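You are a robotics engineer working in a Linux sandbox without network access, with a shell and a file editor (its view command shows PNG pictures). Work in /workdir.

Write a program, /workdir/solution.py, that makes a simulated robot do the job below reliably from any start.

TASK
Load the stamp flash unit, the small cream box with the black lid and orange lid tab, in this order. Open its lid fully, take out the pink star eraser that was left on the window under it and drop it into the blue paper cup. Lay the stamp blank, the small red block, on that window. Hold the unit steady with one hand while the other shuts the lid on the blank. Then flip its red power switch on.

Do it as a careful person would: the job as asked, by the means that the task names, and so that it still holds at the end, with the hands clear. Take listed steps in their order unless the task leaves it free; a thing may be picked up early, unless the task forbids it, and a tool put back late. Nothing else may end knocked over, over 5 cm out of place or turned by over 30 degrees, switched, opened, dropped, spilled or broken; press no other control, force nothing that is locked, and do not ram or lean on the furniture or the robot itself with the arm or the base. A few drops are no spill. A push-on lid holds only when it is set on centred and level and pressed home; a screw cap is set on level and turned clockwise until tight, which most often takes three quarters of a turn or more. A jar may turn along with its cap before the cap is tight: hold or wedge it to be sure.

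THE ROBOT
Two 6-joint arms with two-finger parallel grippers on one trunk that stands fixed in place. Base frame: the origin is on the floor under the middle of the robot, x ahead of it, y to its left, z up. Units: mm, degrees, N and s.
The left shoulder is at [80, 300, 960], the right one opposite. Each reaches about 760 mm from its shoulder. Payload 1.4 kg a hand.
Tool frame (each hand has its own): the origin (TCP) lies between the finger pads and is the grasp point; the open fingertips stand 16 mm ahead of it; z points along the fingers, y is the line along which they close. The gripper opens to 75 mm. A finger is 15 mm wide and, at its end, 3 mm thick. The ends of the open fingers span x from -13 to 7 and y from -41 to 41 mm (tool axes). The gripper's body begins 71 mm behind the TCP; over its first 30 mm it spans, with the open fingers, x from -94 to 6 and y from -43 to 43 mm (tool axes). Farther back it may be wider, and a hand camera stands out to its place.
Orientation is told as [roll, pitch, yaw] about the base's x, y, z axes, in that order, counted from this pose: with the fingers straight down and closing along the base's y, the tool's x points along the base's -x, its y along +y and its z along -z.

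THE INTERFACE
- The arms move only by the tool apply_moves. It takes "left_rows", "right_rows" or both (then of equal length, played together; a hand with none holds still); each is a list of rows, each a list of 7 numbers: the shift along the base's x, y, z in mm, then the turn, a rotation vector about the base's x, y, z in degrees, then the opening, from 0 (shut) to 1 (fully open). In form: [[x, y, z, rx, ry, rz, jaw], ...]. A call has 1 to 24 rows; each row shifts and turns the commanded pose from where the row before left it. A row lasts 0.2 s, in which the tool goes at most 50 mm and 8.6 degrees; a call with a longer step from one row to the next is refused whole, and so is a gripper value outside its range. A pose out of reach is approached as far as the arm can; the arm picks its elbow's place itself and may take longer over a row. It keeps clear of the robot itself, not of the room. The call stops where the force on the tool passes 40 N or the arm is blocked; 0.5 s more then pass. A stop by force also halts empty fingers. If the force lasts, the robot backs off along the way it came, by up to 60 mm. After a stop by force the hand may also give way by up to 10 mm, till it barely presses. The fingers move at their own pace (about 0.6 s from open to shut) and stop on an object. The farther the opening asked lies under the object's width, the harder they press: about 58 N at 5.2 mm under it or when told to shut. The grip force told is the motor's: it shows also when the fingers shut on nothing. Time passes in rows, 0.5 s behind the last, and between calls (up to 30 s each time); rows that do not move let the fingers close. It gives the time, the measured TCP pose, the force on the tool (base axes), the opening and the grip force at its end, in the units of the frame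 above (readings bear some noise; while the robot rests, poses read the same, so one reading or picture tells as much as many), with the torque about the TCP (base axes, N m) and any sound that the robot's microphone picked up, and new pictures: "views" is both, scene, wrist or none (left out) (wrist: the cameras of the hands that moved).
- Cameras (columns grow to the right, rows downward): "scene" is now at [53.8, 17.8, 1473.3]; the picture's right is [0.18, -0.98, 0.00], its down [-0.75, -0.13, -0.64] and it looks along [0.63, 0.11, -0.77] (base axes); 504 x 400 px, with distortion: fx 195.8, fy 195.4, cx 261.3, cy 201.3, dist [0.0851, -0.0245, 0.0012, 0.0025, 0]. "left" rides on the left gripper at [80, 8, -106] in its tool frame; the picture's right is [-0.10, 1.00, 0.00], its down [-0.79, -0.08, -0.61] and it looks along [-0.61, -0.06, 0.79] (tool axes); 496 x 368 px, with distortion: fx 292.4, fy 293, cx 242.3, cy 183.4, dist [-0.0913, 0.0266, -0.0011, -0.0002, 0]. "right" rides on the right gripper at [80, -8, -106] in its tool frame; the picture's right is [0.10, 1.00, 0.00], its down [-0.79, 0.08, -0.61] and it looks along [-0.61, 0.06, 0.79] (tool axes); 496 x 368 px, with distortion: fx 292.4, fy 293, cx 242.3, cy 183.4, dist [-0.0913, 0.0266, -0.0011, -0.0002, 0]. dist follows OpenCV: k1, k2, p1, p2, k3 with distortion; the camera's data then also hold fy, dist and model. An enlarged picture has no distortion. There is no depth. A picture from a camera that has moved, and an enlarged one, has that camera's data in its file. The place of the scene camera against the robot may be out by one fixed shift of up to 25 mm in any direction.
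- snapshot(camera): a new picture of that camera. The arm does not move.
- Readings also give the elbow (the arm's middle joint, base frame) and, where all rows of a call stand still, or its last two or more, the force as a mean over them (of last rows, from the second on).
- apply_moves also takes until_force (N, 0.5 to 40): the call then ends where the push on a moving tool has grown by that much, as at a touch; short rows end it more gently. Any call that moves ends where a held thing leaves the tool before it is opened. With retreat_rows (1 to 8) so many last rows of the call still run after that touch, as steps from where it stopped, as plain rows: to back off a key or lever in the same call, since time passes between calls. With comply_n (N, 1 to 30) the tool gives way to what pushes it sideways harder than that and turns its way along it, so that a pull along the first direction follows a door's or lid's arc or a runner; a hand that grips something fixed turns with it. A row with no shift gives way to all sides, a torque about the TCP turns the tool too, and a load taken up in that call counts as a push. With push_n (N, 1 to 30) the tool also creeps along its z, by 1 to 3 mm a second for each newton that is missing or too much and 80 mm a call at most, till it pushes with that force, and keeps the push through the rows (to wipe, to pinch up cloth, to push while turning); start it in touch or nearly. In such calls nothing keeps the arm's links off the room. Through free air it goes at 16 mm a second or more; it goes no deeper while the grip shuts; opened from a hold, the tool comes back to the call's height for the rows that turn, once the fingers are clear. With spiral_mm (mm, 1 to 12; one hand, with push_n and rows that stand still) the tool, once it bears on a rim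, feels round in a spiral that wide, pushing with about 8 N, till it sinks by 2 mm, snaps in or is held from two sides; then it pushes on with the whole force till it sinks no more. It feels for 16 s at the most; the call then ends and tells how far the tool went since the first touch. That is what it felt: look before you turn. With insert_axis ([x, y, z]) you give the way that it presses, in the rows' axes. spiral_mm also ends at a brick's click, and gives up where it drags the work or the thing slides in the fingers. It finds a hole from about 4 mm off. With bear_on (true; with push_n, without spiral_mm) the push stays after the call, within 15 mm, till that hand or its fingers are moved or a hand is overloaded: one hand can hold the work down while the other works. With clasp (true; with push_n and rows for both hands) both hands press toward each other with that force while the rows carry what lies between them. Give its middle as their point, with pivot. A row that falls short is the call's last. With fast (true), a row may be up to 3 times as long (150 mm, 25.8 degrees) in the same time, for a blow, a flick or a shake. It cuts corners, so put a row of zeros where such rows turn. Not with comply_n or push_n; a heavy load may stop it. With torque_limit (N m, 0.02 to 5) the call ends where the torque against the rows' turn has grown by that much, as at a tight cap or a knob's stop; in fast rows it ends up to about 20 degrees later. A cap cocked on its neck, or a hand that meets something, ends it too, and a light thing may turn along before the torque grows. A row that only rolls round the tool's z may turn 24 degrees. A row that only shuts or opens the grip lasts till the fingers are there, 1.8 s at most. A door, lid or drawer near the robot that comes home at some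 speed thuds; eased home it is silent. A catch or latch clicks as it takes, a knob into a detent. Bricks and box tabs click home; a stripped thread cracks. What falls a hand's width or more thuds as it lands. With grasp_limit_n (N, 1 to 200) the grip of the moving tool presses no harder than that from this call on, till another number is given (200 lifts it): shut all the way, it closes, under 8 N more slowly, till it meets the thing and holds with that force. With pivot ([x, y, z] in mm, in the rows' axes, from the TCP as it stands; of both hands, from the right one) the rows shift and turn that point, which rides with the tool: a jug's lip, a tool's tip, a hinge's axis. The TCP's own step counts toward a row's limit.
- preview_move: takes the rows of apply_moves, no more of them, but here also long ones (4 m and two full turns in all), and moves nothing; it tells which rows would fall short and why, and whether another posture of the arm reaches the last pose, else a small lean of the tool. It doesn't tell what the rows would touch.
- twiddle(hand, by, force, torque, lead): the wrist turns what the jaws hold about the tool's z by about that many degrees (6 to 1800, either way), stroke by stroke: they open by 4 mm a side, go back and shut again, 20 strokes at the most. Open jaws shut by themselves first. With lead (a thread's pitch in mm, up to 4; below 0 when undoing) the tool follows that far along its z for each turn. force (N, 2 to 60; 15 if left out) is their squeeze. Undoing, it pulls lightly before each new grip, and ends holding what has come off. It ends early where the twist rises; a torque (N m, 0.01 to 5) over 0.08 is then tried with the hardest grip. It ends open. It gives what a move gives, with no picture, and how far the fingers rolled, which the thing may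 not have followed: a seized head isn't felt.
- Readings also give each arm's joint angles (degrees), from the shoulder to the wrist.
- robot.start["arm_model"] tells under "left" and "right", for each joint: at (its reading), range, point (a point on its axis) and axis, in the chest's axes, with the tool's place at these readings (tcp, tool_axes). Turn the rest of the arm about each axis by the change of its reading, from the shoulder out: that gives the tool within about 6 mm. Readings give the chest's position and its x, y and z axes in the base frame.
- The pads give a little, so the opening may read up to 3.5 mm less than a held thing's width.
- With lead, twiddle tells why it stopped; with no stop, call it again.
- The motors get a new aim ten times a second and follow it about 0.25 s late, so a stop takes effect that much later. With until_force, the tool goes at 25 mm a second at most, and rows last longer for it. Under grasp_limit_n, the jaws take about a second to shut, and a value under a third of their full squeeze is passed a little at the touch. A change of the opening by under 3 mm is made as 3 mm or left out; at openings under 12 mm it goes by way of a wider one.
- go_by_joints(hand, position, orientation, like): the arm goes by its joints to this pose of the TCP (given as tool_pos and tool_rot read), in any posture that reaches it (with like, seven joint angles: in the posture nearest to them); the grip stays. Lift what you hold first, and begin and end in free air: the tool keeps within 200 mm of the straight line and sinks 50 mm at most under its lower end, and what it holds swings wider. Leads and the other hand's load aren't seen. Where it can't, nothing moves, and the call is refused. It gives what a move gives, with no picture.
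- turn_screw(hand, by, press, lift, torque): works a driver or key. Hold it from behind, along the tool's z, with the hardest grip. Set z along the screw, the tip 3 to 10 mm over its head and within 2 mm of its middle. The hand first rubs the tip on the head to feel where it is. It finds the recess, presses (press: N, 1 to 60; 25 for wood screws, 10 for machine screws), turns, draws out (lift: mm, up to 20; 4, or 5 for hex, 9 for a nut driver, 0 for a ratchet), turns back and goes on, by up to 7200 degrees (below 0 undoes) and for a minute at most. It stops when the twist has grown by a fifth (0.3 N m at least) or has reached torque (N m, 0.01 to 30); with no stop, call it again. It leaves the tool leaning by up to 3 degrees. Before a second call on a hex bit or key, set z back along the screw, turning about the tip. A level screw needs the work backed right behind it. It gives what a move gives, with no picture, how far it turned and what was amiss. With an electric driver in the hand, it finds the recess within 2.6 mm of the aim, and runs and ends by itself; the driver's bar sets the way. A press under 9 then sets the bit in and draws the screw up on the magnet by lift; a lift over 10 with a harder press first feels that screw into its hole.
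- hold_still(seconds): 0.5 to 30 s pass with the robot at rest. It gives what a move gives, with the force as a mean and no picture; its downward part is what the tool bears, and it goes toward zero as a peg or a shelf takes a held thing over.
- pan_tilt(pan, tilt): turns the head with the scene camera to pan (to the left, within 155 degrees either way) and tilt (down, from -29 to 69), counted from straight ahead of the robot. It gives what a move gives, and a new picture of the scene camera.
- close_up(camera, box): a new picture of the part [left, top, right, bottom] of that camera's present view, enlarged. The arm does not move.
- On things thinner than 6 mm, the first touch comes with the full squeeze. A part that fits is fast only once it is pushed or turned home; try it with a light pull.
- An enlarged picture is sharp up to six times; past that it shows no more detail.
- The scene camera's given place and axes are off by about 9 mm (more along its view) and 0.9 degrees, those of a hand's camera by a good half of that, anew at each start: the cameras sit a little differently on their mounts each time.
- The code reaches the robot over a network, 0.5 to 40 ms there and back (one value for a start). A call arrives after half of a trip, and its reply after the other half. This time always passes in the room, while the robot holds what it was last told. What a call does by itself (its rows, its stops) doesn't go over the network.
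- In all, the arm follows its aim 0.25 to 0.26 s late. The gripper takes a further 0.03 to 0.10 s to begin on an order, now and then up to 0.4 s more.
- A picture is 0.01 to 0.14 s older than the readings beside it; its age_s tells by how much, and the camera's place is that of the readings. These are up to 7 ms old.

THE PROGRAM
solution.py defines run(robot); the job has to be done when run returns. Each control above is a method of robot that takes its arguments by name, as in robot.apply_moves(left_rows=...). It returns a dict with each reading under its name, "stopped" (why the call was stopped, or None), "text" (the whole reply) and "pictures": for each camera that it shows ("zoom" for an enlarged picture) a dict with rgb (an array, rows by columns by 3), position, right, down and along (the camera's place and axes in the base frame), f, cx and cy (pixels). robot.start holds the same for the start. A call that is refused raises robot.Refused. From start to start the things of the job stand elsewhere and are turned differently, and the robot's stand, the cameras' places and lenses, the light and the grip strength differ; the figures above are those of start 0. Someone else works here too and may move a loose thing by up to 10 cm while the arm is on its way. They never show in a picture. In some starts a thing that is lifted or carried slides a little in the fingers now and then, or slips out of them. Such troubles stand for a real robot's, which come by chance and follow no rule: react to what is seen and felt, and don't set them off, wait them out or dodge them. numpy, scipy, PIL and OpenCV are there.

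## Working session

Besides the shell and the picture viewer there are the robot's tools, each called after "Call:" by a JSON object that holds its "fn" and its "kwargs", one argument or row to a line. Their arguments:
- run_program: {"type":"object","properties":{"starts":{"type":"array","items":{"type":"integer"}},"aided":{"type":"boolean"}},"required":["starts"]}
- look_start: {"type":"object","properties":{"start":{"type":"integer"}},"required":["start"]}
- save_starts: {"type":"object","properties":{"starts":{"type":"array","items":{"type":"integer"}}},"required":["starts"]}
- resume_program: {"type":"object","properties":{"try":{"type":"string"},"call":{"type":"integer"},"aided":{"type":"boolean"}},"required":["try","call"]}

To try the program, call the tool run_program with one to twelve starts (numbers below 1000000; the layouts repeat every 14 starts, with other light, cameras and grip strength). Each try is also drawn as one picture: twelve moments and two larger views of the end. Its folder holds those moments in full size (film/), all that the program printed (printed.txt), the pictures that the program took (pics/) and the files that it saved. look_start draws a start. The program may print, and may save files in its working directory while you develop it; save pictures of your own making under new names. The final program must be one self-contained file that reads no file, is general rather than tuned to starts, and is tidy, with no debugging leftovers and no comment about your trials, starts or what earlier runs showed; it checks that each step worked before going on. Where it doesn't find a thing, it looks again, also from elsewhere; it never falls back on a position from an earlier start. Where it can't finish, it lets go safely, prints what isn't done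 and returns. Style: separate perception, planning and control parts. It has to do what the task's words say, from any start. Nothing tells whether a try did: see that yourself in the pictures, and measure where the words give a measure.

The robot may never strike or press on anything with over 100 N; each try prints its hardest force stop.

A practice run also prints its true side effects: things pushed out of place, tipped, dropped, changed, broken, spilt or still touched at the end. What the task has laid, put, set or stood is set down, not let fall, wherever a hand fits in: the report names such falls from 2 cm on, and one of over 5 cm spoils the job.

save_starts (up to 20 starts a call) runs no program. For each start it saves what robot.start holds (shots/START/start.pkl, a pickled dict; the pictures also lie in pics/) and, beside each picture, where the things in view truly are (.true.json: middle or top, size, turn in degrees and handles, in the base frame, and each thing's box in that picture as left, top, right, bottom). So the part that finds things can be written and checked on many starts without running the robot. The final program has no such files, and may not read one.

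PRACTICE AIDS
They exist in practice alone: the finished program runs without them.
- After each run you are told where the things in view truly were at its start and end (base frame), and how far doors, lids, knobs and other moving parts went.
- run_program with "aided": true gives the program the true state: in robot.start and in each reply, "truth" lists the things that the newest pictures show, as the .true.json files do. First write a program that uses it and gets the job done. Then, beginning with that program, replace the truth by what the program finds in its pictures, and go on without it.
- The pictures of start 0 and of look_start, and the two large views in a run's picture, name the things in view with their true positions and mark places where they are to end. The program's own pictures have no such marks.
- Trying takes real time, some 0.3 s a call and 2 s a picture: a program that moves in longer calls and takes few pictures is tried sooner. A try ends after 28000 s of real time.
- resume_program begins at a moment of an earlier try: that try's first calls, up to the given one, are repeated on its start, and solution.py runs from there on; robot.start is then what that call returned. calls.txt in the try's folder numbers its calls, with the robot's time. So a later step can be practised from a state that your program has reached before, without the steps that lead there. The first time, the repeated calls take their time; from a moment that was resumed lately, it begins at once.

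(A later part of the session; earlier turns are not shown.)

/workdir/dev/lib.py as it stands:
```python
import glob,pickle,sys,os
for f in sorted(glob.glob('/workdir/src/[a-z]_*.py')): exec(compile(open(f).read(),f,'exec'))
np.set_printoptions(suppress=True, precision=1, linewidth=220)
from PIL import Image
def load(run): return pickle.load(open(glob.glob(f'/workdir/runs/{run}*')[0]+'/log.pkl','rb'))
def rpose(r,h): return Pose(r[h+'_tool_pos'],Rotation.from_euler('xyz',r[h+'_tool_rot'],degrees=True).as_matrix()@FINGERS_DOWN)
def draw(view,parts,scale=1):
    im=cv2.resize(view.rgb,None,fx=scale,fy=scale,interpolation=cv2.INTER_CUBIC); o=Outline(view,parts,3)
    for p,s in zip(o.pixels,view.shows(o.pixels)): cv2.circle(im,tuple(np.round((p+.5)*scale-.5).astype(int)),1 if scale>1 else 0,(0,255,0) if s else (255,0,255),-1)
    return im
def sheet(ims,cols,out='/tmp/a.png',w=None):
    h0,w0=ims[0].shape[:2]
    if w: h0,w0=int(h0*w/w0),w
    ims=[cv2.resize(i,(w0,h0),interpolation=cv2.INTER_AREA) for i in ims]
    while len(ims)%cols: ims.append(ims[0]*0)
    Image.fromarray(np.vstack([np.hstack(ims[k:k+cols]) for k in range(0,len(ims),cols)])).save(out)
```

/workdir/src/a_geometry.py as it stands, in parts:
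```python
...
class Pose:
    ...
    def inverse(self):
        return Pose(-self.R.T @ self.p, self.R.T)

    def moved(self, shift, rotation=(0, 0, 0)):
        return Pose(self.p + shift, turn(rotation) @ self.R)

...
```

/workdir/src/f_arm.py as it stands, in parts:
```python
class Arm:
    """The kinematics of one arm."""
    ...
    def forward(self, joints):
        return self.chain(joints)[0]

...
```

```bash
cd /workdir; cat runs/008_start0/notes.txt | cut -c1-230
```

```text
[0] == survey 0 t 0.00
[4]   gap left 75.00 75.00 0.00
[5]   mount left [-3.9  3.8  3.4  0.2  0.1 -0.2] 0.98
[9]   gap right 75.00 75.00 0.00
[10]   mount right [-1.5  4.5  0.8 -0.4 -0.1  0.1] 0.97
[13]   unit (array([674.8, 119. , 879.4]), np.float64(-44.0)) [ 0.   0.   6.2 -0.5 -0.6  0. ] share 0.95 bod174/174 but30/30 dis50/50 lev13/14 lid130/142 pla37/38 tab40/52 win40/42
[15]   thing cup True [ 512.4 -121.4  879.4] u [  50.3 -285.8    0. ] 2 0
[17]   thing blank True [495.1 171.7 879.4] u [-165.8  -87.     0. ] 27 0
[17] == open_lid 0 t 13.20
[18]   fit_unit True [674.7 119.1 879.4] -43.99 lid 0.03 -24.00 share 0.93 bod104/104 but18/18 dis28/28 lev10/10 lid70/86 pla22/22 tab27/32 win24/25
[20]   fix left OK [-162.8  -66.3  180.5] d [-14.8  10.1   3.9] [-4.7 -0.3  2.6] x [-0.1  0.   0.   0. ] share 0.82 bod96/101 but7/7 dis35/36 lev11/12 lid55/85 pla22/32 tab22/30 win44/51
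[20] == fork_lid 0 t 18.80
[22]   fix left OK [-119.8  -23.3  117.1] d [-0.   1.2 -1.5] [0.5 0.3 0.2] x [-0.1  0.   0.   0. ] share 0.69 bod40/55 lid51/64 tab0/14 win26/36
[24]   settle left [-92.  -25.  112.8] err [ 0.1 -0.4  0.7] [-0.1 -0.2 -0.2] n 2
[26]   settle left [-63.  -25.  112.8] err [0.1 0.  1.7] [-0.2 -0.5 -0. ] n 2
[28]   gap left 30.00 29.60 0.00
[28] == swing_lid 0 t 32.60
[29]   push left F [0. 0. 0.] lag [  0.5   0.3 -14.8] rot [-0.3  1.1 -0. ] ft [-0.3  0.4 -2.6] ang -1.0 gap 29.60
[30]   push left F [0. 0. 0.] lag [ -0.5  -0.  -25.6] rot [-1.2  2.9 -0. ] ft [-1.1  0.5 -3.6] ang 0.2 gap 30.00
[31]   push left F [-0.   0.   0.7] lag [ -1.4  -1.9 -26. ] rot [-1.4  3.  -0.3] ft [-2.1 -1.6 -3.8] ang 4.3 gap 30.00
[32]   push left F [-0.   0.1  1.6] lag [ -2.   -2.2 -24.8] rot [-1.7  3.4 -0.5] ft [-2.8 -0.6 -4. ] ang 9.0 gap 29.80
[33]   push left F [0.  0.3 2.2] lag [  0.2  -0.9 -16. ] rot [-1.   2.1 -0.3] ft [-0.5 -0.3 -4.4] ang 18.8 gap 29.80
[34]   push left F [-0.   0.5  1.3] lag [  1.5  -4.1 -17.5] rot [-1.1  2.3 -0.7] ft [-0.2 -1.2 -2.1] ang 27.5 gap 29.80
[35]   push left F [-0.   0.4  0.8] lag [  0.9  -5.1 -14.2] rot [-1.1  1.9 -0.8] ft [-2.4 -2.6 -2. ] ang 37.9 gap 29.60
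[36]   push left F [0. 0. 0.] lag [  0.4  -6.5 -10.6] rot [-0.9  1.6 -1. ] ft [-6.  -5.1 -1.6] ang 49.5 gap 29.60
[37]   push left F [0. 0. 0.] lag [ 1.4 -8.3 -9.9] rot [-0.9  1.5 -1.5] ft [-4.6 -3.7 -2.1] ang 56.2 gap 29.60
[38]   push left F [0. 0. 0.] lag [ 1.8 -8.4 -7.4] rot [-0.8  1.1 -1.5] ft [-4.  -4.3 -0.4] ang 64.1 gap 29.60
[39]   push left F [0. 0. 0.] lag [ 2.3 -8.1 -5.9] rot [-0.9  0.8 -1.4] ft [-3.  -5.  -1.3] ang 71.7 gap 29.60
[40]   push left F [0. 0. 0.] lag [ 2.9 -6.9 -4. ] rot [-0.6  0.6 -1.4] ft [ 0.7 -2.1 -0.1] ang 79.8 gap 29.60
[41]   push left F [0. 0. 0.] lag [ 2.8 -7.  -3.4] rot [-0.3  0.5 -1.1] ft [-3.7 -3.4 -1. ] ang 87.0 gap 29.60
[42]   push left F [0. 0. 0.] lag [ 2.  -5.4 -2.3] rot [-0.4  0.3 -0.9] ft [-2.8 -3.3  0.4] ang 95.1 gap 29.60
[43]   push left F [-0.   0.2 -0. ] lag [ 1.2 -3.  -1. ] rot [-0.   0.1 -0.6] ft [-4.8 -5.1 -1. ] ang 102.6 gap 29.60
[44]   push left F [-0.   2.1 -0.5] lag [ 0.9 -2.2 -1.1] rot [ 0.1  0.1 -0.8] ft [-2.6 -5.2 -0.2] ang 103.0 gap 29.80
[44] == unfork_lid 0 t 59.80
[47]   gap left 46.00 45.80 0.10
[49]   settle left [-63.  103.9 217.8] err [-0.2  0.7 -2.3] [0.  0.4 0.1] n 2
[53]   gap left 75.00 74.70 0.00
[54]   fit_unit True [674.6 119.1 879.4] -43.92 lid 99.51 -24.00 share 0.98 bod124/124 but18/18 dis28/28 lev10/10 lid82/86 pla22/22 tab30/32 win72/72
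[54] == bin_eraser 0 t 73.40
[54] == open_lid 0 t 73.40
[55]   fit_unit True [674.6 119.1 879.4] -43.92 lid 99.50 -24.00 share 0.99 bod124/124 but18/18 dis28/28 lev10/10 lid83/86 pla22/22 tab30/32 win72/72
[57]   thing cup True [ 512.4 -121.4  879.4] u [  50.  -285.8    0. ] -1 0
[59]   thing eraser False [504.  176.  879.4]
[60]   thing eraser False [368.  584.  879.4]
[61]   thing eraser False [368.  516.  879.4]
[62]   thing eraser True [677.2 121.2 959.4] u [ 0.4  3.3 80. ] 37 0
[62]   grasp left tilt 60.00 w 34.00 rel 60
[62] == take 0 t 73.40
[62]   grasp left tilt 60.00 w 34.00 rel 60
[64]   fix left OK [-148.1  -78.3  183.9] d [ 1.7 -0.2  1. ] [-0.5 -0.3  0.2] x [0.3 0.  0.  0. ] share 0.93 bod133/140 but21/23 dis31/36 lev11/12 lid61/65 pla22/32 tab0/0 win90/90
[64]   grasp left tilt 60.00 w 34.00 rel 60
[67]   settle left [-18.7  -6.6 155.6] err [ 1.1  0.5 -1.8] [-0.  -0.2 -0.1] n 2
[68]   fix left OK [-17.6  -6.8 150.8] d [ 0.  -0.7 -3.1] [ 0.7  0.1 -0.1] x [-0.4  0.6 -0.2  0.7] share 0.88 bod44/57 but20/23 era44/51 lid79/81 tab0/0 win51/58
[69]   settle left [ -9.5  -2.  123.6] err [-0.2  0.5 -2.1] [ 0.3  0.3 -0.2] n 1
[70]   fix left OK [ -9.8  -1.  121.3] d [-0.1  0.4 -0.3] [-0.1 -0.2 -0.1] x [0.2 0.4 0.1 0.8] share 0.88 bod26/45 but22/23 era52/56 lid66/69 tab0/0 win72/78
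[71]   settle left [-1.7  2.3 98.6] err [0.9 0.1 0.1] [ 0.1 -0.2 -0.9] n 1
[77]   settle left [-1.7  2.3 95.6] err [-0.3  0.1 -0.7] [ 0.2  0.  -0. ] n 6
[79]   gap left 0.00 31.20 26.60
[80] == drop_in_cup 0 t 101.70
[84]   settle left [  44.7 -285.9   96.5] err [-0.3 -1.3  0.7] [ 0.3  0.5 -0.1] n 3
[85]   hold [ 0.3  1.  -1.5 -0.2] share 0.94 era122/130
[85]   fix left FAIL [  44.5 -287.2   97.2] d [0. 0. 0.] [0. 0. 0.] x [ 0.  -0.1 -0.   0. ] share 0.23 cup13/57
[86]   thing cup False [ 468.  -168.   879.4]
[86]   thing cup False [ 480.  -260.   879.4]
[86]   thing cup False [ 492.  -352.   879.4]
[86]   thing cup False [ 500.  -444.   879.4]
[86]   thing cup False [ 512.  -536.   879.4]
[88]   thing cup True [ 473.8 -157.   879.4] u [  46.9 -338.2    0. ] -4 0
[91]   settle left [  43.1 -338.9   96.3] err [-0.5  0.   0.5] [-0.1 -0.1 -0. ] n 2
[92]   hold [-0.6 -0.1  0.7 -1.2] share 0.73 era97/132
[92]   fix left OK [  43.2 -333.5   92.5] d [ 0.5  5.4 -4.2] [0.3 0.2 0.6] x [ 0.  -0.8 -0.2 -0.1] share 1.00 cup58/58
[94]   gap left 57.00 57.00 0.10
[98]   gap left 75.00 75.00 0.20
[98] == eraser_is_in_cup 0 t 125.50
[100]   thing cup True [ 474.4 -157.2  879.4] u [  47.5 -338.     0. ] -3 0
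[101]   pink True
[101] == lay_blank 0 t 125.50
[101] == open_lid 0 t 125.50
[102]   fit_unit True [674.6 119.1 879.4] -43.92 lid 99.49 -24.00 share 0.99 bod124/124 but18/18 dis28/28 lev10/10 lid83/86 pla22/22 tab30/32 win72/72
[104]   thing blank True [495.1 171.7 879.4] u [-165.7  -86.7    0. ] 27 0
[104] == take 0 t 125.50
[104]   grasp left tilt 45.00 w 30.60 rel 55
[106]   fix left OK [-147.1  -80.2  190. ] d [ 0.8 -3.7  5.8] [-0.7 -0.3 -0. ] x [0.4 0.  0.  0. ] share 0.93 bod124/131 but21/23 dis29/36 lev11/12 lid66/68 pla19/28 tab0/0 win90/90
[106]   grasp left tilt 45.00 w 30.60 rel 55
[107]   settle left [-172.  -104.5   80.9] err [ 0.3 -1.4  3.1] [ 0.6  0.1 -0.8] n 0
[108]   fix left OK [-171.2 -106.6   83.8] d [ 0.5 -0.8 -0.2] [-0.   0.3 -0.2] x [-0.  -0.6  0.6  0.1] share 0.74 bla36/36 bla8/8 bod44/116 but23/23 dis36/36 lev10/12 lid38/38 pla27/28 tab0/0 win29/44
[110]   settle left [-170.3  -97.    48.9] err [-0.6  0.7  2.1] [ 0.2 -0.7  0. ] n 2
[111]   fix left OK [-170.   -98.    51.4] d [ 0.8 -1.6  0.4] [-0.1  0.1 -0.3] x [-0.1  0.8  0.1 -0.2] share 0.63 bla36/36 bla7/9 bod50/133 but8/16 dis32/36 lev7/12 lid26/26 pla21/21 tab0/0 win0/9
[115]   settle left [-167.5  -89.9   23.9] err [ 0.2  0.1 -0.9] [ 0.2  0.  -0.1] n 4
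[118]   settle left [-167.5  -89.9   20.9] err [-0.4  0.  -0.8] [0.1 0.  0. ] n 3
[120]   gap left 0.00 31.40 28.50
[121] == set_down 0 t 150.80
[123]   hold [ 0.9 -0.4 -1.4  1.2] share 0.98 bla24/25 bla17/17
[123]   fix left OK [-15.7  -2.6 128.7] d [-1.1  1.4 -3.1] [ 0.4 -0.1  0.4] x [0.2 0.  0.  0. ] share 0.86 bod36/63 but18/23 lid59/60 tab0/0 win90/90
[125]   settle left [ -4.1   3.3 108.7] err [ 0.3  0.  -1.1] [0.2 0.2 0.1] n 2
[128]   gap left 57.40 57.40 0.00
[132]   gap left 75.00 75.00 0.10
[134]   thing blank True [683.4 121.3 959.4] u [ 4.9  7.7 80. ] 164 0
[134] == shut_lid 0 t 169.40
[135]   fit_unit True [674.6 119.1 879.4] -43.93 lid 99.52 -24.00 share 0.98 bod124/124 but18/18 dis28/28 lev10/10 lid82/86 pla22/22 tab30/32 win66/67
[137]   fix left OK [-147.   -73.5  177.8] d [-0.7  1.1  1.8] [-0.3 -0.1  0.3] x [0.3 0.  0.  0. ] share 0.90 bod117/135 but19/20 dis31/36 lev11/12 lid56/57 pla22/32 tab0/0 win79/79
[137] == fork_lid 0 t 174.30
[139]   fix left OK [-115.8  104.   221.1] d [ 2.2 -1.4 -1.7] [-0.   0.2 -0.5] x [-0.1  0.   0.   0. ] share 0.96 lid62/62 tab2/5
[141]   settle left [-92.  103.4 217.9] err [-0.2  0.2 -0.3] [ 0.  -0.3 -0.4] n 2
[142]   settle left [-63.  103.4 217.9] err [0.1 0.6 0.2] [-0.1 -0.5 -0.3] n 1
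[144]   gap left 30.00 31.40 0.00
[146]   fix right OK [ -33.3 -151.8  166.2] d [  0.   11.7 -12. ] [-2.1  1.7  1.8] x [-0.1  0.   0.   0. ] share 0.92 bod88/112 but23/23 dis23/23 lev2/2 lid112/118 pla19/19 tab24/24 win74/74
[148]   fix right OK [-51.3 -92.5 133.7] d [-2.7  1.6 -1.3] [-0.1  0.5  0.2] x [0.3 0.  0.  0. ] share 0.93 bod68/80 but6/6 lid87/94 pla10/10 tab14/14 win75/75
[150]   gap right 0.00 0.20 0.10
[153]   settle right [-46.9 -83.5  98.6] err [-1.3 -0.2  0.7] [ 0.2 -0.1  0.1] n 3
[154]    ! {'stopped': 'stopped in row 13 (right hand): the arm was blocked (hand on something outside); the commanded pose is now the measured one', 'stopped in row 13 (right hand)': 'the arm was blocked (hand 
[154]   push right F [  0.   0. -12.] lag [ 2.7 14.4  3.6] rot [ 4.5 -0.8  0.3] ft [-0.6  0.1 -0.1] ang -7.1 gap 0.20
[154] == swing_lid 0 t 206.30
[155]   push left F [0. 0. 0.] lag [ 1.4  4.7 -7.3] rot [-0.7  0.1  0.1] ft [3.7 5.  0.9] ang 95.8 gap 31.40
[156]   push left F [0. 0. 0.] lag [ 0.4  8.  -6.9] rot [-0.5  0.2  0.6] ft [3.8 5.9 0.1] ang 90.2 gap 31.40
[157]   push left F [0. 0. 0.] lag [ 0.1  7.6 -5.1] rot [-0.6 -0.   0.4] ft [3.3 4.  0. ] ang 82.6 gap 31.40
[158]   push left F [0. 0. 0.] lag [-1.1  9.4 -4.2] rot [-0.4  0.1  1.1] ft [3.2 3.6 0.8] ang 76.3 gap 31.40
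[159]   push left F [0. 0. 0.] lag [-2.2  9.9 -2.7] rot [-0.5  0.   1.2] ft [ 0.9  2.7 -0.7] ang 69.4 gap 31.40
[160]   push left F [0. 0. 0.] lag [-3.3 11.3 -0.8] rot [-0.2 -0.1  1.3] ft [1.  2.7 1.6] ang 63.2 gap 31.40
[161]   push left F [0. 0. 0.] lag [-4.1 12.1  1.5] rot [-0.1 -0.2  1.8] ft [-0.1  3.1  0.3] ang 56.8 gap 31.40
[162]   push left F [0. 0. 0.] lag [-4.9 14.1  4.6] rot [-0.1 -0.3  2.1] ft [-1.3  2.4  1.2] ang 51.4 gap 31.40
[163]   push left F [0. 0. 0.] lag [-5.6 14.   6.8] rot [ 0.2 -0.5  2.1] ft [-2.8  1.6  1.2] ang 44.8 gap 31.40
[164]   push left F [0. 0. 0.] lag [-6.2 13.4  9.1] rot [ 0.3 -0.7  2.1] ft [-4.5  1.6  1.5] ang 38.2 gap 31.40
[165]   push left F [0. 0. 0.] lag [-3.2  5.   0.6] rot [-0.7  0.6  1. ] ft [-3.8 -1.3  0.1] ang 24.3 gap 31.40
[166]   push left F [0. 0. 0.] lag [-1.6  2.3 -2.5] rot [-0.9  1.1  0.4] ft [-0.5  0.1  0.8] ang 14.9 gap 31.40
[167]   push left F [0. 0. 0.] lag [-1.2  1.9 -2.8] rot [-1.   1.1  0.8] ft [-0.1  0.4  1.6] ang 7.6 gap 31.40
[168]    ! {'heard': 'thud'}
[168]   push left F [0. 0. 0.] lag [-0.1  1.7  2.7] rot [-0.4  0.5  0.4] ft [-0.3 -0.1  1.4] ang 3.4 gap 31.40
[169]   push left F [-0.  -0.  -0.6] lag [1.8 0.1 2.6] rot [-0.8  0.4  0.1] ft [ 0.3 -0.6  1.7] ang -1.7 gap 31.40
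[170]   push left F [ 0.   0.1 -2.5] lag [ 1.2 -0.3  1.6] rot [-0.3 -0.1  0. ] ft [ 1.  -0.7  3.7] ang -2.2 gap 31.50
[171]   push left F [ 0.   0.2 -4.5] lag [0.9 0.  0.7] rot [-0.1 -0.3  0. ] ft [-0.2 -0.1  4.6] ang -2.6 gap 31.50
[172]   push left F [-0.   0.3 -6.4] lag [ 1.1 -0.   0.2] rot [ 0.2 -0.6 -0. ] ft [ 1.1 -0.6  5.6] ang -2.9 gap 31.70
[173]   push left F [ 0.   0.4 -8.4] lag [1.5 0.1 0.5] rot [ 0.5 -1.  -0.2] ft [-0.8 -0.6  7. ] ang -2.7 gap 29.30
[173] == unfork_lid 0 t 239.10
[176]   gap left 34.00 33.60 0.20
[178]   settle left [-63.  -25.  113.2] err [0.2 0.3 0.7] [-0.   0.2 -0.1] n 2
[183]   gap left 75.00 75.00 0.00
[186]   gap right 75.00 74.90 0.00
[187]   fit_unit True [674.7 119.1 879.4] -43.99 lid 0.30 -24.00 share 0.94 bod104/104 but18/18 dis28/28 lev10/10 lid72/86 pla22/22 tab25/32 win25/25
[187] == switch_on 0 t 264.10
[188]   fit_unit True [674.7 119.1 879.4] -44.00 lid 0.29 -24.00 share 0.94 bod104/104 but18/18 dis28/28 lev10/10 lid73/86 pla22/22 tab25/32 win25/25
[190]   thing cup True [ 474.3 -157.2  879.4] u [  47.8 -338.     0. ] -3 0
[192]   fix right OK [ -30.6 -167.2  171.3] d [2.2 0.1 1.5] [-0.1 -0.3 -0.3] x [-0.3  0.   0.   0. ] share 0.91 bod102/112 but23/23 dis36/36 lev5/8 lid102/106 pla26/27 tab29/38 win41/50
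[194]   fix right OK [ -65.  -149.1   47.9] d [ 1.8  0.1 -1. ] [-0.1  0.  -0. ] x [0. 0. 0. 0.] share 0.79 bod72/83 but3/10 dis15/19 lev4/12 lid32/43 pla32/32 tab4/6
[197]   settle right [ -70.  -113.1   37.3] err [-0.3  0.6 -0.7] [-0.1  0.4 -0.3] n 3
[199]   gap right 0.00 14.10 11.10
[200]   push right F [0. 0. 0.] lag [ -0.    1.1 -15. ] rot [-0.7 -0.1  0. ] ft [-0.8 -6.8 -6.4] ang -22.7 gap 14.10
[201]   push right F [0.  0.  1.5] lag [ -0.    1.1 -13.8] rot [-1.  -0.1  0. ] ft [-0.1 -3.3 -7.3] ang -22.4 gap 14.10
[202]   push right F [0. 0. 3.] lag [  0.2   1.1 -13.4] rot [-1.  -0.1 -0. ] ft [-0.9 -2.2 -8.1] ang -22.3 gap 14.10
[203]   push right F [0.  0.  4.5] lag [  0.5   1.2 -12.4] rot [-1.  -0.2 -0. ] ft [-1.  -3.  -9.4] ang -22.1 gap 13.90
[204]   push right F [0. 0. 6.] lag [  0.4   1.5 -11.9] rot [-1.  -0.2  0.1] ft [  0.3  -0.6 -10. ] ang -22.0 gap 13.90
[205]   push right F [0.  0.  7.5] lag [  0.7   1.6 -11. ] rot [-1.  -0.3 -0. ] ft [ 1.1  4.6 -9.9] ang -21.7 gap 13.90
[206]   push right F [0. 0. 9.] lag [  0.7   1.3 -10.5] rot [-0.9 -0.3 -0. ] ft [ -0.4   1.  -12.8] ang -21.6 gap 13.90
[207]   push right F [ 0.   0.  10.5] lag [ 1.   1.6 -9.7] rot [-0.9 -0.3  0. ] ft [  0.5   2.  -13.2] ang -21.4 gap 13.90
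[208]    ! {'stopped': 'stopped in row 5 (right hand): the arm was blocked; the commanded pose is now the measured one', 'stopped in row 5 (right hand)': 'the arm was blocked; the commanded pose is now the measu
[208]   push right F [ 0.  0. 12.] lag [  1.    0.4 -13.3] rot [-1.4 -0.2  0. ] ft [-0.8  0.4  0.2] ang -22.2 gap 14.10
[209]    ! {'stopped': 'stopped in row 14 (right hand): the arm was blocked; the commanded pose is now the measured one', 'stopped in row 14 (right hand)': 'the arm was blocked; the commanded pose is now the mea
[209]   push right F [ 0.   0.  13.5] lag [ 2.  -0.4 -9.9] rot [-1.6 -0.3 -0.1] ft [-0.4 -0.5 -3. ] ang -21.3 gap 14.10
[210]    ! {'stopped': 'stopped in row 15 (right hand): the arm was blocked; the commanded pose is now the measured one', 'heard': 'click', 'stopped in row 15 (right hand)': 'the arm was blocked; the commanded p
[210]   push right F [ 0.  0. 15.] lag [ 2.2  2.1 12.2] rot [ 0.4 -0.6  0.1] ft [-0.3  0.9 -2.1] ang -15.4 gap 13.90
[213]   gap right 36.00 35.70 0.10
[217]   gap right 75.00 74.90 0.10
[218]   fit_unit True [674.7 119.  879.4] -43.91 lid 0.29 24.00 share 0.92 bod104/107 but18/18 dis28/28 lev9/10 lid72/86 pla23/23 tab25/32 win24/25
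[218] PRINT Done: the eraser is in the cup, the blank lies under the shut lid, and the unit is on.
```

```bash
cd /workdir/dev; cat > an2.py <<'E'
from lib import *
run=sys.argv[1]; log=load(run); st=log[0][2]
for side in sys.argv[2:]:
    arm=Arm(st,side); print(side,arm.limits.tolist())
    J=lambda r:np.array(r[side+'_joint angles'])[Arm.JOINTS]
    cmd=arm.forward(J(st)); q=J(st); prev=J(st)
    for i,(n,k,r) in enumerate(log):
        rows=k.get(side+'_rows')
        if not rows: continue
        for row in rows: cmd=cmd.moved(row[:3],row[3:6])
        q,miss=arm.inverse(cmd,q); m=J(r)
        if np.abs(np.array(rows)[:,:6]).sum()>0: print(i,len(rows),'dq',m-prev,'cmd-meas',q-m,'xyz',cmd.p-arm.forward(m).p,'STOP' if r['stopped'] else '')
        if r['stopped']: cmd=arm.forward(m); q=m
        prev=m
E
python3 an2.py 008 left | sed 's/  */ /g' | awk 'NR<10 || (NR>25 && NR<75)' ; python3 an2.py 008 right | sed 's/  */ /g'
```

```text
left [[-148.0, 173.0], [-88.0, 118.0], [2.0, 175.0], [-88.0, 88.0], [2.0, 178.0], [-118.0, 118.0]]
1 6 dq [ -0.1 -1.7 -15.4 18.2 0. 0. ] cmd-meas [ 0.1 -0.7 -0.8 0.3 -0. -0. ] xyz [ 1.7 -0.3 6.6] 
2 11 dq [-18.4 -43.3 27.7 -30.2 -0.4 0. ] cmd-meas [ 0.1 -0.4 0.5 -0.5 -0.3 -0.1] xyz [ 0.4 -1.5 -0.1] 
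19 13 dq [ 34.9 43.2 -44.9 10.9 -0.2 0.2] cmd-meas [ 0.2 0.8 -0.8 0.4 0.3 0.1] xyz [ 1.4 -1.3 -2.3] 
21 24 dq [ -6.8 -5.4 63.2 -96.8 -31.6 -102.3] cmd-meas [ 0.1 0.4 0.1 0.2 -0. -0.1] xyz [-0.6 -0.7 -5.1] 
23 7 dq [ 2.1 4. -4.9 0.6 1.5 1.1] cmd-meas [ 0.3 0.5 -0.7 0.3 0.4 -0.1] xyz [ 2.4 -2.6 -0.2] 
24 3 dq [ 0.3 0.4 -0.6 0. 0.1 0. ] cmd-meas [ 0.3 0.5 -0.7 0.4 0.6 -0.1] xyz [ 2.5 -1.3 -1.7] 
25 7 dq [ 2.1 4.4 -6.8 1.6 2.1 0.4] cmd-meas [ 0.3 0.5 -0.7 0.9 0.6 0.2] xyz [ 1.7 -1.8 -3.8] 
26 3 dq [0.1 0.1 0. 0.1 0.3 0.2] cmd-meas [ 0.2 0.5 -0.7 1.1 0.5 0. ] xyz [ 1.5 -1.4 -4.6] 
45 5 dq [ 0.6 -0.6 0.9 0.4 0.4 -4. ] cmd-meas [ 0.3 -0.8 0.4 0.7 1. -0.4] xyz [-1.5 -0.7 2.9] 
48 3 dq [ 0. -0.6 0.3 0.7 0.1 0. ] cmd-meas [ 0.1 -0.8 0.1 0.6 0.6 -0.3] xyz [-1.4 0.7 6.3] 
49 3 dq [ 0. -0.5 0.2 0.5 0.8 -0.3] cmd-meas [ 0.1 -0.8 0. 0.4 0.3 -0.1] xyz [-1.9 -0.7 7.9] 
50 10 dq [-4.6 -9. 14.1 -4.7 -4.1 -0.1] cmd-meas [-0.2 -0.8 0.3 -0.5 -0.6 0.3] xyz [-2.9 0.7 8.2] 
51 15 dq [ -7. -48.3 17.9 76.4 41. -7.7] cmd-meas [-0.1 -0.3 0.2 0.7 0.3 -0.3] xyz [-3.9 0.7 -1.8] 
63 13 dq [ 32.1 46.9 -51. 14.3 -1.4 -1.3] cmd-meas [-0. 0.8 -0.8 0.2 -0.3 -0.2] xyz [ 2.3 -1.3 -2.4] 
65 8 dq [ -0.5 12.5 -1.5 -35.6 0. -1.5] cmd-meas [-0.3 0.8 0. -0.7 -0.2 -0.3] xyz [ 3.7 1.6 -6.9] 
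66 3 dq [-0.4 0.9 0.3 -1.5 -0.2 -0.3] cmd-meas [-0.2 0.8 0.3 -0.6 -0.5 -0.3] xyz [ 2.1 0.2 -9.5] 
67 3 dq [ 0. 0.3 0.9 -0.9 -0.3 0. ] cmd-meas [-0.2 0.6 0.1 -0.1 -0.4 -0.2] xyz [ 1. 0.8 -6.6] 
69 7 dq [-0.1 2.4 2.4 -4.5 0. 0.6] cmd-meas [-0.1 0.6 0.4 -0.9 -0.1 0.1] xyz [ 2.3 0.4 -5.9] 
71 6 dq [ 0.1 2.6 0.6 -3.5 0.4 0.2] cmd-meas [-0. 0.9 -0.1 -0.3 0.5 0.5] xyz [ 1.5 0.8 -8.7] 
72 4 dq [ 0. 0.2 0.2 -0.5 0. 0.2] cmd-meas [-0. 0.7 0.4 -0.5 0.5 0.3] xyz [ 0.7 1.2 -9.6] 
73 3 dq [ 0.1 0. 0.9 -1.2 0.8 0.4] cmd-meas [-0. 0.5 -0. 0.6 0.2 0.2] xyz [-1.5 0.9 -7.6] 
74 3 dq [ 0. -0.1 0. 0. 0.1 0. ] cmd-meas [ 0. 0.3 -0. 1.3 0. 0.3] xyz [-3.6 0.6 -7.7] 
75 3 dq [ 0. 0. -0.1 0.2 0. 0. ] cmd-meas [ 0.1 0. 0.1 1.7 -0.1 0.4] xyz [-5.3 0.6 -6.9] 
76 3 dq [0. 0. 0.1 0. 0. 0. ] cmd-meas [ 0.1 -0.2 0.1 2.2 -0.2 0.5] xyz [-6.7 0.5 -5.3] 
77 3 dq [ 0.1 -0.2 -0.3 1. -0.1 0. ] cmd-meas [ 0. -0.2 0.4 1.7 -0.1 0.6] xyz [-6. 1.3 -6. ] 
80 6 dq [ 0.1 -1.2 -0.5 4.6 0. 0.1] cmd-meas [ 0. -0.8 -1.1 0.7 -0.4 -0. ] xyz [ 0.3 -1.8 14.6] 
81 17 dq [ 26.1 -6.9 18.8 -17.3 -1.5 -0.9] cmd-meas [ 0. -0.8 0.5 -0.5 -0.3 -0.2] xyz [-1. -0.5 6.7] 
82 3 dq [-0.1 -0.2 0.1 -0.4 -0.1 -0.3] cmd-meas [-0.1 -1. -0.1 -0.7 -0.6 -0.3] xyz [ 1.6 -1.6 13.9] 
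83 3 dq [-0.1 -0.2 -0.2 -0.7 -0.5 -0.3] cmd-meas [-0.2 -1. -0.6 -0.5 -0.4 -0.3] xyz [ 2.9 -1.2 16.3] 
84 3 dq [-0.1 -0.3 -0.2 -0.2 -0.2 0. ] cmd-meas [-0.2 -0.9 -0.3 -0.8 -0.3 -0.4] xyz [ 3.4 -0.4 14.2] 
89 6 dq [ 4.6 0. -0.2 -0.4 0. -0.2] cmd-meas [-0.1 -0.8 -0.2 -0.4 -0.4 -0.2] xyz [ 0.8 -1.2 11. ] 
90 3 dq [ 0. -0.1 0.2 -0.6 0. 0. ] cmd-meas [ 0. -0.6 0.3 -0.4 -0.3 -0.2] xyz [-0.9 -0.6 5.9] 
91 3 dq [ 0.1 0. 0.9 -0.2 0. 0. ] cmd-meas [ 0. -0.6 0.1 -0.6 -0.2 -0.1] xyz [ 0.1 -1.2 7.4] 
95 7 dq [ 0. -0.5 -4.6 5.6 0. 0. ] cmd-meas [ 0. -1.1 -0.5 0.1 -0.2 -0.1] xyz [-0.3 -0.7 14.7] 
96 23 dq [-61.4 -56.4 32.4 42. 2.5 2.7] cmd-meas [-0.4 -0.4 0.3 0.4 -0.4 -0.1] xyz [-3. 0.5 -1. ] 
105 13 dq [ 31.8 46.9 -51.1 14.1 -1.7 -1.3] cmd-meas [ 0.1 0.5 -0.3 0. -0.3 -0.2] xyz [ 1. -1.7 -2.2] 
107 10 dq [ 10.6 -8. 37.7 -22.5 35. 43. ] cmd-meas [ 0.1 -0.8 0.5 -0.6 0.6 0.3] xyz [0.2 0.1 4.5] 
109 7 dq [-0.6 0.5 5.2 -7.8 0.2 -0.2] cmd-meas [-0.2 0.5 0.4 -0.4 0.2 -0.3] xyz [ 0.1 2.9 -5. ] 
110 3 dq [-0.5 0.8 0.9 -0.9 0. 0. ] cmd-meas [-0.3 0.6 0.2 -0.4 -0.2 -0.3] xyz [ 0.4 1.7 -5.1] 
112 6 dq [-1. 2.4 2.9 -6.2 -0.1 -1. ] cmd-meas [-0.3 0.6 -0. 0.1 -0.4 -0.4] xyz [-0.2 1.7 -5.1] 
113 3 dq [-0.1 0.5 0. 0.5 -0.5 0. ] cmd-meas [-0.3 0.5 -0.4 0. -0.2 -0.2] xyz [ 1.5 0.9 -2.2] 
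114 3 dq [ 0. 0.3 -0.5 0.5 0. 0. ] cmd-meas [-0.2 0.3 -0.5 0. -0.4 -0.2] xyz [ 2. -0.2 -0.4] 
115 3 dq [ 0. -0.1 -0.3 0. -0.1 0. ] cmd-meas [-0.2 0.3 -0.4 0.2 -0.4 -0.1] xyz [ 1.1 -0.2 -1. ] 
116 4 dq [ 0. 0.1 0. -0.2 0. 0. ] cmd-meas [-0.2 0.5 -0. -0.2 -0.4 -0.1] xyz [ 0.5 0.1 -3.5] 
117 3 dq [ 0. 0. 0.2 -0.4 0. 0. ] cmd-meas [-0.2 0.5 0.1 -0.2 -0.5 -0.1] xyz [-0.3 0.7 -4.9] 
118 3 dq [ 0. 0.1 0.3 -0.1 0. 0.1] cmd-meas [-0.2 0.5 0. -0.1 -0.6 -0.1] xyz [ 0. 0.5 -4.3] 
121 6 dq [ 0.3 -0.9 -1.4 4.3 0. 0.4] cmd-meas [ 0.2 -0.7 -0.9 0.4 0.1 0.2] xyz [ 3. -3.2 9.9] 
122 16 dq [ -9.5 25.6 -56.2 4.5 -33. -43.1] cmd-meas [-0.3 1.7 -2.1 0.8 -0.3 -0.4] xyz [ 4. 1.2 -5.4] 
124 6 dq [ 0. 3.4 -1.4 -1.2 -0.2 -0.2] cmd-meas [-0.3 1.2 -1.6 -0. -0.7 -0.1] xyz [ 4.7 0.3 -1.5] 
125 3 dq [-0.2 1.2 -2.3 0.4 -0.4 0.1] cmd-meas [-0.3 1. -1.5 0.3 -0.7 -0.2] xyz [ 3.4 0.2 -1.1] 
126 6 dq [ 0. -0.5 2.9 -3.8 0. 0. ] cmd-meas [-0.3 0.5 0.1 0.6 -0.7 -0.2] xyz [-1.3 1.9 -7.7] 
129 9 dq [ 0. 0.9 -10.9 11.5 0. 0. ] cmd-meas [-0.1 -0.2 -2.2 1.2 -0.3 -0.1] xyz [-0.3 -0. 14.1] 
130 17 dq [-31.1 -71.7 74.8 5.4 1.7 2.3] cmd-meas [-0.1 -0.2 -0.2 0.9 -0.1 -0.2] xyz [-3.1 -0.2 0.8] 
136 13 dq [ 31.6 46.6 -52.3 15.6 -2. -1.7] cmd-meas [ 0. 1.1 -1.2 0.6 -0.2 -0.2] xyz [ 2.2 -1.5 -2.9] 
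138 13 dq [-24.2 1.1 31.2 -89.7 -39.1 9.4] cmd-meas [-0.2 0.8 0.4 -0.8 -0.6 0.4] xyz [ 0.8 0.3 -7.9] 
140 6 dq [ 2.1 3.5 -4.8 1. 2. 0.3] cmd-meas [ 0.1 1.1 -1.2 0.6 0.2 -0.1] xyz [ 4.1 0.2 -4.3] 
141 3 dq [0. 0.2 0. 0. 0.1 0. ] cmd-meas [ 0.1 1. -1.2 0.9 0.4 -0.1] xyz [ 4. -0.4 -3.7] 
right [[-148.0, 173.0], [-88.0, 118.0], [2.0, 175.0], [-88.0, 88.0], [2.0, 178.0], [-118.0, 118.0]]
6 6 dq [ 0.1 -1.6 -15.5 18.1 0. 0. ] cmd-meas [-0.1 -0.7 -0.6 0.3 -0. 0. ] xyz [ 0.9 -0.4 6.5] 
7 11 dq [-18.6 -43.4 28.1 -29.7 -0.3 -0.4] cmd-meas [-0.1 -0.5 0.3 -0.4 0.3 0.3] xyz [-0.6 -1.1 1.4] 
145 19 dq [ 52.7 55.4 -56.5 -4.7 0.7 1. ] cmd-meas [ 0.1 0.6 -0.4 -0. -0. -0.3] xyz [ 1.2 1.6 -3.2] 
147 7 dq [ -1. 3. 10.5 -25.1 -15.3 -8. ] cmd-meas [-0.4 0.5 0.3 -0.2 -0.4 -0.4] xyz [ 2.5 -2.4 -6.8] 
151 7 dq [ 0. 2.1 1.9 -4.9 0.1 0. ] cmd-meas [-0.1 0.5 0.8 -1. 0. -0.1] xyz [ 1.7 -1. -8.6] 
152 3 dq [ 0. 0.1 1.3 -1.3 0. 0. ] cmd-meas [-0.3 0.8 0.2 -0.6 -0.1 -0.2] xyz [ 3.3 -1.8 -8.6] 
153 3 dq [-0.1 0.1 0. -0.2 0. -0.1] cmd-meas [-0.3 1.1 -0.1 -0.3 -0.1 -0.1] xyz [ 3.2 -1.6 -9.5] 
154 13 dq [-0.1 1.5 1.1 -6.8 -0.4 0. ] cmd-meas [-0.2 5.3 2.9 12.2 1.2 -0.2] xyz [ -37. -30.5 -114.6] STOP
180 8 dq [-0.2 -3.7 -3.7 15.1 0.2 -0.1] cmd-meas [-0.2 -1.1 -0.8 -1.2 -0.2 -0.2] xyz [ 4.5 0.4 21.9] 
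184 22 dq [-56.6 -61.2 46.7 26.7 12. 6. ] cmd-meas [ 0.8 -1.2 -0.4 -0. 1. 0.4] xyz [-0.8 2.5 8.6] 
191 19 dq [ 57.5 58.8 -62.7 3.4 3.5 4.3] cmd-meas [ 0.3 0.6 -1.6 -0.4 0.5 -0.5] xyz [3.6 4. 5.3] 
193 7 dq [ 2.5 -2.6 34.2 -34.6 -6.3 -6. ] cmd-meas [ 0.2 -1.7 0.8 -1.9 -0.7 -0.6] xyz [ 0. 4.9 16.2] 
195 8 dq [ 0.8 7.2 -7.4 -1.2 0. 0.3] cmd-meas [ 0.2 -0.3 0.2 -1.4 -0.2 -0.4] xyz [1.8 4.2 5.4] 
196 3 dq [ 0. 0.2 -0.7 0. -0.1 -0.1] cmd-meas [ 0.3 -0.3 0.3 -1.8 -0.1 -0.5] xyz [1.6 5.7 6.2] 
197 3 dq [ 0.3 0. 0. -0.6 0.1 0. ] cmd-meas [ 0.2 -0.4 0.5 -1.8 -0.2 -0.7] xyz [1.9 3.9 6.1] 
200 5 dq [ 0. 0.2 -0.9 1.3 0. -0.1] cmd-meas [ 0.2 -1.3 -1.2 0.4 -0.3 -0.3] xyz [ 1.3 4.2 20.5] 
201 5 dq [ 0. 0.2 -0.8 0.8 0. 0. ] cmd-meas [ 0.2 -2.1 -0.9 -1.1 -0.4 -0.3] xyz [ 3.9 6.3 30.9] 
202 5 dq [ 0. 0. -0.1 0.1 0. 0. ] cmd-meas [ 0.2 -2.6 -1.2 -1.9 -0.4 -0.3] xyz [ 6.6 8.6 42.4] 
203 5 dq [ 0. 0.1 -0.3 0.3 0. -0.1] cmd-meas [ 0.2 -3.3 -1.4 -2.9 -0.5 -0.2] xyz [ 9. 10.7 54.2] 
204 5 dq [ 0. 0. -0.2 0.2 0. -0.1] cmd-meas [ 0.2 -3.9 -1.7 -3.8 -0.5 -0.1] xyz [11.2 12.6 65.6] 
205 5 dq [ 0. -0.1 -0.1 0.1 0. 0. ] cmd-meas [ 0.2 -4.4 -2.1 -4.6 -0.6 -0.1] xyz [13.2 14.3 76.5] 
206 5 dq [0. 0. 0. 0. 0. 0.] cmd-meas [ 0.2 -5. -2.6 -5.3 -0.6 -0.1] xyz [15. 15.9 88.9] 
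207 5 dq [ 0. -0.1 -0.1 0.1 0.1 0. ] cmd-meas [ 0.2 -5.5 -3. -6.1 -0.8 -0.1] xyz [ 16.3 17.5 100. ] 
208 5 dq [0. 0.3 0.1 0.2 0. 0. ] cmd-meas [ 0.2 -6.4 -3.6 -7. -0.8 -0.1] xyz [ 18.7 19.5 117.2] STOP
209 14 dq [-0.1 -0.2 -0.5 0.8 0. -0.1] cmd-meas [ 0. -7.2 -2.8 -7.5 -0.9 0.4] xyz [ 17.7 16.9 121.4] STOP
210 15 dq [-0.1 -1.7 -1. 0.7 -0.2 -0.1] cmd-meas [ 0.1 -6.1 -2.3 -8.9 -0.7 0.5] xyz [ 16.8 17.1 111.5] STOP
211 4 dq [ 0.1 -0.3 1.2 -1.4 -0.1 0. ] cmd-meas [ 0. 0.5 1. -0.5 -0.1 0.5] xyz [ -2.1 -0.9 -10.9] 
214 8 dq [-0.3 -7.6 8.1 0.3 -0.2 0. ] cmd-meas [-0.3 -0.6 0.5 0.1 -0.3 0.1] xyz [-0.8 -2.8 1.9] 
215 21 dq [-58.8 -55.3 29.5 29.3 3.9 2.7] cmd-meas [-0.8 -0.2 1. 0.5 -0.4 0.1] xyz [-4.7 -1.5 -7.1] 
```

```bash
cd /workdir; for d in runs/00[2-7]*; do echo == $d; wc -l $d/printed.txt; grep -n -i "switch\|lever\|click" $d/printed.txt | head -8 | cut -c1-200; done; cat dev/e3.py | head -50
```

```text
== runs/002_start1
== runs/003_start0
95 runs/003_start0/printed.txt
1:[{'name': 'flash unit lid', 'centre': [683.0, 113.0, 991.0], 'handles': [[626.0, 56.0, 994.0]], 'moves': 'turns', 'axis': [-0.71, 0.71, 0.0], 'pivot': [730.0, 160.0, 990.0], 'now': -0.0, 'shut_open'
95:{'stopped': None, 'text': 'left hand would fall short: row 1, 2, 3 (row 1: joint 4 at its end (1 is at the shoulder); short by 197.0 mm and 0.0 degrees; no clear posture reaches the last pose from 
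== runs/004_start0
35 runs/004_start0/printed.txt
== runs/005_start0
12 runs/005_start0/printed.txt
== runs/005_start7
22 runs/005_start7/printed.txt
== runs/006_start0
0 runs/006_start0/printed.txt
== runs/007_start11
0 runs/007_start11/printed.txt
== runs/007_start2
0 runs/007_start2/printed.txt
== runs/007_start6
0 runs/007_start6/printed.txt
def fork_pose(unit,a,depth,hand):
    lid=lid_frame(unit,a); p=lid.at((-64+depth-16,-114,1.5))
    R=lid.R@np.array([[0,1,0],[0,0,1],[1,0,0]]).T
    yaw=np.clip(hand.arm.azimuth(p)-unit.yaw,-15,15)
    return Pose(p,turn(Z*yaw)@turn(unit.R[:,1]*14*np.cos(np.radians(a)))@R)
def run(robot):
    rig=Rig(robot); L,Rh=Hand(rig,'left'),Hand(rig,'right'); T=robot.T
    c=T['stamp flash unit']['centre']; unit=Pose((c[0],c[1],880),turn(Z*-45))
    scene=View(rig.call('pan_tilt',pan=float(heading(unit.p)),tilt=42.)['pictures']['scene'])
    def zoom(P,half):
        u,v=scene.project(P); h=half*scene.focal[0]/norm(P-scene.pose.p)
        rig.call('close_up',camera='scene',box=[int(u-h),int(v-h*.8),int(u+h),int(v+h*.8)])
    def st(h,tag,goal=None):
        e='' if goal is None else unit.R.T@(h.pose.p-goal.p)
        note(tag,h.side,unit.local(h.pose.p),e,'F',unit.R.T@h.read('ft_force'),'gap',h.gap,'lid',T['flash unit lid']['now'],T['stamp flash unit']['centre'],rig.state['stopped'],[(k,v) for k,v in rig.state.items() if 'hand' in k or 'sound' in k or 'heard' in k])
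    def fix(h,a):
        v=h.look(); p0=h.pose
        f=h.fix(lambda x:unit_parts(unit,a+x[0],-24),[3],v); note('fix',h.side,h.bias,'d',h.pose.p-p0.p,turn_between(p0.R,h.pose.R),'lid',a+f.x[9:],round(f.score),round(f.share(),2))
        _draw(v.seen_from(h.pose@h.mount),unit_parts(unit,a+f.x[9],-24),f'fix{len(robot.log)-1:03d}.png')
    for h in (L,Rh):
        s=SIDES[h.side]; h.follow([h.pose.moved(Z*85)],30)
        g=Pose((360,s*400,1080),pointing(s*18,45)); h.run([h.joints_for(g)],35); st(h,'park',g)
        f=h.calibrate_mount(); note('mount',f.x,f.share())
    park=L.aim
    zoom(unit.at((0,0,60)),190)
    p=unit.at((-150,-50,170)); g=Pose(p,pointing(L.arm.azimuth(p),38)); L.run([L.joints_for(g)],30); st(L,'look',g); fix(L,0)
    g=fork_pose(unit,0,-45,L); L.run([L.joints_for(g.moved(Z*25))],25); fix(L,0)
    L.opening=32; L.follow([g]); L.trim(g); st(L,'pre',g); fix(L,0); L.trim(g); st(L,'pre',g)
    g=fork_pose(unit,0,18,L); L.follow([g],6,views='both'); st(L,'in',g); fix(L,0); zoom(unit.at((0,0,100)),200)
    for a in range(5,51,5):
        g=fork_pose(unit,a,18,L); L.follow([g],6,views='wrist' if a%10 else 'scene'); st(L,f'arc {a}',g)
    zoom(unit.at((0,0,100)),200)
    L.set_gap(70,views='scene'); st(L,'open'); rig.call('hold_still',seconds=1.5); rig.call('snapshot',camera='scene'); st(L,'open'); L.set_gap(32)
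    for a in (60,70,80,90,95,100,105,108):
        g=fork_pose(unit,a,18,L); L.follow([g],6,views='wrist'); st(L,f'arc {a}',g)
    g=fork_pose(unit,102,18,L); L.follow([g],6); L.set_gap(45); g=fork_pose(unit,102,-50,L); L.follow([g],8,views='wrist'); st(L,'out',g); L.set_gap(75); fix(L,100)
    for (u,v,z,t) in ((-120,-40,190,40),(-70,-25,150,50),(-40,-10,125,55)):
        p=unit.at((u,v,z)); g=Pose(p,pointing(L.arm.azimuth(p),t)); L.follow([g],20); st(L,'look',g); fix(L,100)
    zoom(unit.at((0,0,100)),200)
    L.follow([L.pose.moved((-80,30,50))],20); L.run([park],30)
    zoom(unit.at((0,0,110)),230); zoom(unit.at((0,0,80)),90)
    for (u,v,z,t) in ((-20,-200,160,40),(-20,-110,150,55)):
        p=unit.at((u,v,z)); g=Pose(p,pointing(Rh.arm.azimuth(p),t)); Rh.run([Rh.joints_for(g)],30); st(Rh,'look',g); fix(Rh,100)wc: runs/002_start1/printed.txt: No such file or directory
grep: runs/002_start1/printed.txt: No such file or directory
```

```bash
cd /workdir/dev; cat > /tmp/q.py <<'E'
import sys; sys.path.insert(0,'/workdir/dev')
from lib import *
log=load('008')
for i in (154,208,210): print(i,log[i][2]['text'][:520],'\n')
print(np.array(log[154][1]['right_rows']))
print([t for t in log[0][2]['truth'] if 'switch' in t['name'] or 'lid' in t['name'] or 'unit' in t['name']])
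E
python3 /tmp/q.py; ls ../runs/007_start2 ../runs/005_start7| head -20
```

```text
154 time: 206.3
left_tool_pos: [713.4, 213.2, 1093.2]
left_tool_rot: [-98.8, -82.7, 68.4]
left_ft_force: [0.6, 0.7, 0.4]
left_mean force: [-3.61, 0.08, -0.36]
left_wrist_torque: [-0.01, -0.03, 0.01]
left_finger_gap: 31.4
left_grasp_force: 0.1
left_joint angles: [-0.2, 39.4, 0.0, 71.6, -22.3, 59.5, 7.9]
left_elbow: [248.4, 300.9, 1164.1]
right_tool_pos: [587.1, 87.5, 992.2]
right_tool_rot: [-3.2, -67.2, 53.4]
right_ft_force: [-0.4, 0.5, -0.1]
right_mean force: [-3.93, -1.6, 9.42]
right_wrist_torque: [0.04, -0.1, 0.04]
r 

208 time: 294.7
left_tool_pos: [362.5, 384.1, 1079.8]
left_tool_rot: [6.1, -43.0, 12.0]
left_ft_force: [-1.1, -0.5, 0.0]
left_mean force: [0.57, -0.09, -0.15]
left_wrist_torque: [0.02, 0.0, 0.01]
left_finger_gap: 75.0
left_grasp_force: 0.1
left_joint angles: [-12.4, -17.5, 0.0, 104.4, 50.0, 95.9, -0.3]
left_elbow: [1.9, 286.9, 1211.9]
right_tool_pos: [537.8, 78.9, 932.3]
right_tool_rot: [0.4, -51.6, 44.1]
right_ft_force: [-0.3, 0.9, 0.2]
right_mean force: [5.75, 3.65, -7.59]
right_wrist_torque: [0.04, 0.05, 0.02]
right 

210 time: 302.5
left_tool_pos: [362.6, 383.7, 1079.8]
left_tool_rot: [6.1, -43.0, 12.0]
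left_ft_force: [0.4, 0.3, 1.2]
left_mean force: [-0.03, 0.23, -0.03]
left_wrist_torque: [0.02, 0.0, -0.03]
left_finger_gap: 75.0
left_grasp_force: 0.1
left_joint angles: [-12.3, -17.5, 0.0, 104.4, 50.0, 95.9, -0.2]
left_elbow: [1.9, 286.9, 1211.9]
right_tool_pos: [539.5, 79.0, 958.0]
right_tool_rot: [-0.1, -53.4, 44.6]
right_ft_force: [0.4, 0.8, -2.1]
right_mean force: [2.23, 1.88, -12.73]
right_wrist_torque: [0.03, 0.12, 0.02]
righ 

[[ -0.9  -0.8  -5.5  -0.4   0.6  -0.    0. ]
 [ -2.   -1.6 -11.   -0.9   1.3  -0.1   0. ]
 [ -2.2  -1.7 -10.9  -0.9   1.3  -0.1   0. ]
 [ -2.4  -1.8 -10.8  -0.9   1.3  -0.1   0. ]
 [ -2.6  -2.  -10.8  -0.9   1.3  -0.1   0. ]
 [ -2.8  -2.1 -10.7  -0.9   1.3  -0.1   0. ]
 [ -3.   -2.2 -10.6  -0.9   1.3  -0.1   0. ]
 [ -3.2  -2.4 -10.6  -0.9   1.3  -0.1   0. ]
 [ -3.4  -2.5 -10.5  -0.9   1.3  -0.1   0. ]
 [ -3.6  -2.6 -10.4  -0.9   1.3  -0.1   0. ]
 [ -1.9  -1.4  -5.1  -0.5   0.6  -0.    0. ]
 [  0.    0.    0.    0.    0.    0.    0. ]
 [  0.    0.    0.    0.    0.    0.    0. ]]
[{'name': 'flash unit lid', 'centre': [683.0, 113.0, 991.0], 'handles': [[626.0, 56.0, 994.0]], 'moves': 'turns', 'axis': [-0.71, 0.71, 0.0], 'pivot': [730.0, 160.0, 990.0], 'now': -0.0, 'shut_open': [0.0, 100.0]}, {'name': 'stamp flash unit', 'centre': [670.0, 100.0, 931.0], 'size': [200.0, 180.0, 102.0], 'yaw': -45.0, 'tilt': 0, 'foot_top_z': [880.0, 982.0]}, {'name': 'stamp flash unit power switch', 'centre': [547.0, 76.0, 916.0], 'handles': [[543.0, 72.0, 913.0]], 'moves': 'turns', 'axis': [-0.71, 0.71, 0.0], 'pivot': [557.0, 86.0, 922.0], 'now': -0.0, 'shut_open': [0.0, 48.0]}, {'name': 'stamp flash unit flash button', 'centre': [674.0, 5.0, 964.0], 'handles': [[674.0, 5.0, 968.0]], 'moves': 'slides', 'axis': [0.0, 0.0, -1.0], 'now': -0.0, 'shut_open': [0.0, 3.0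]}]
../runs/005_start7:
calls.txt
film
film.png
log.pkl
pics
printed.txt
solution.py

../runs/007_start2:
calls.txt
film
film.png
log.pkl
notes.txt
pics
printed.txt
solution.py
```

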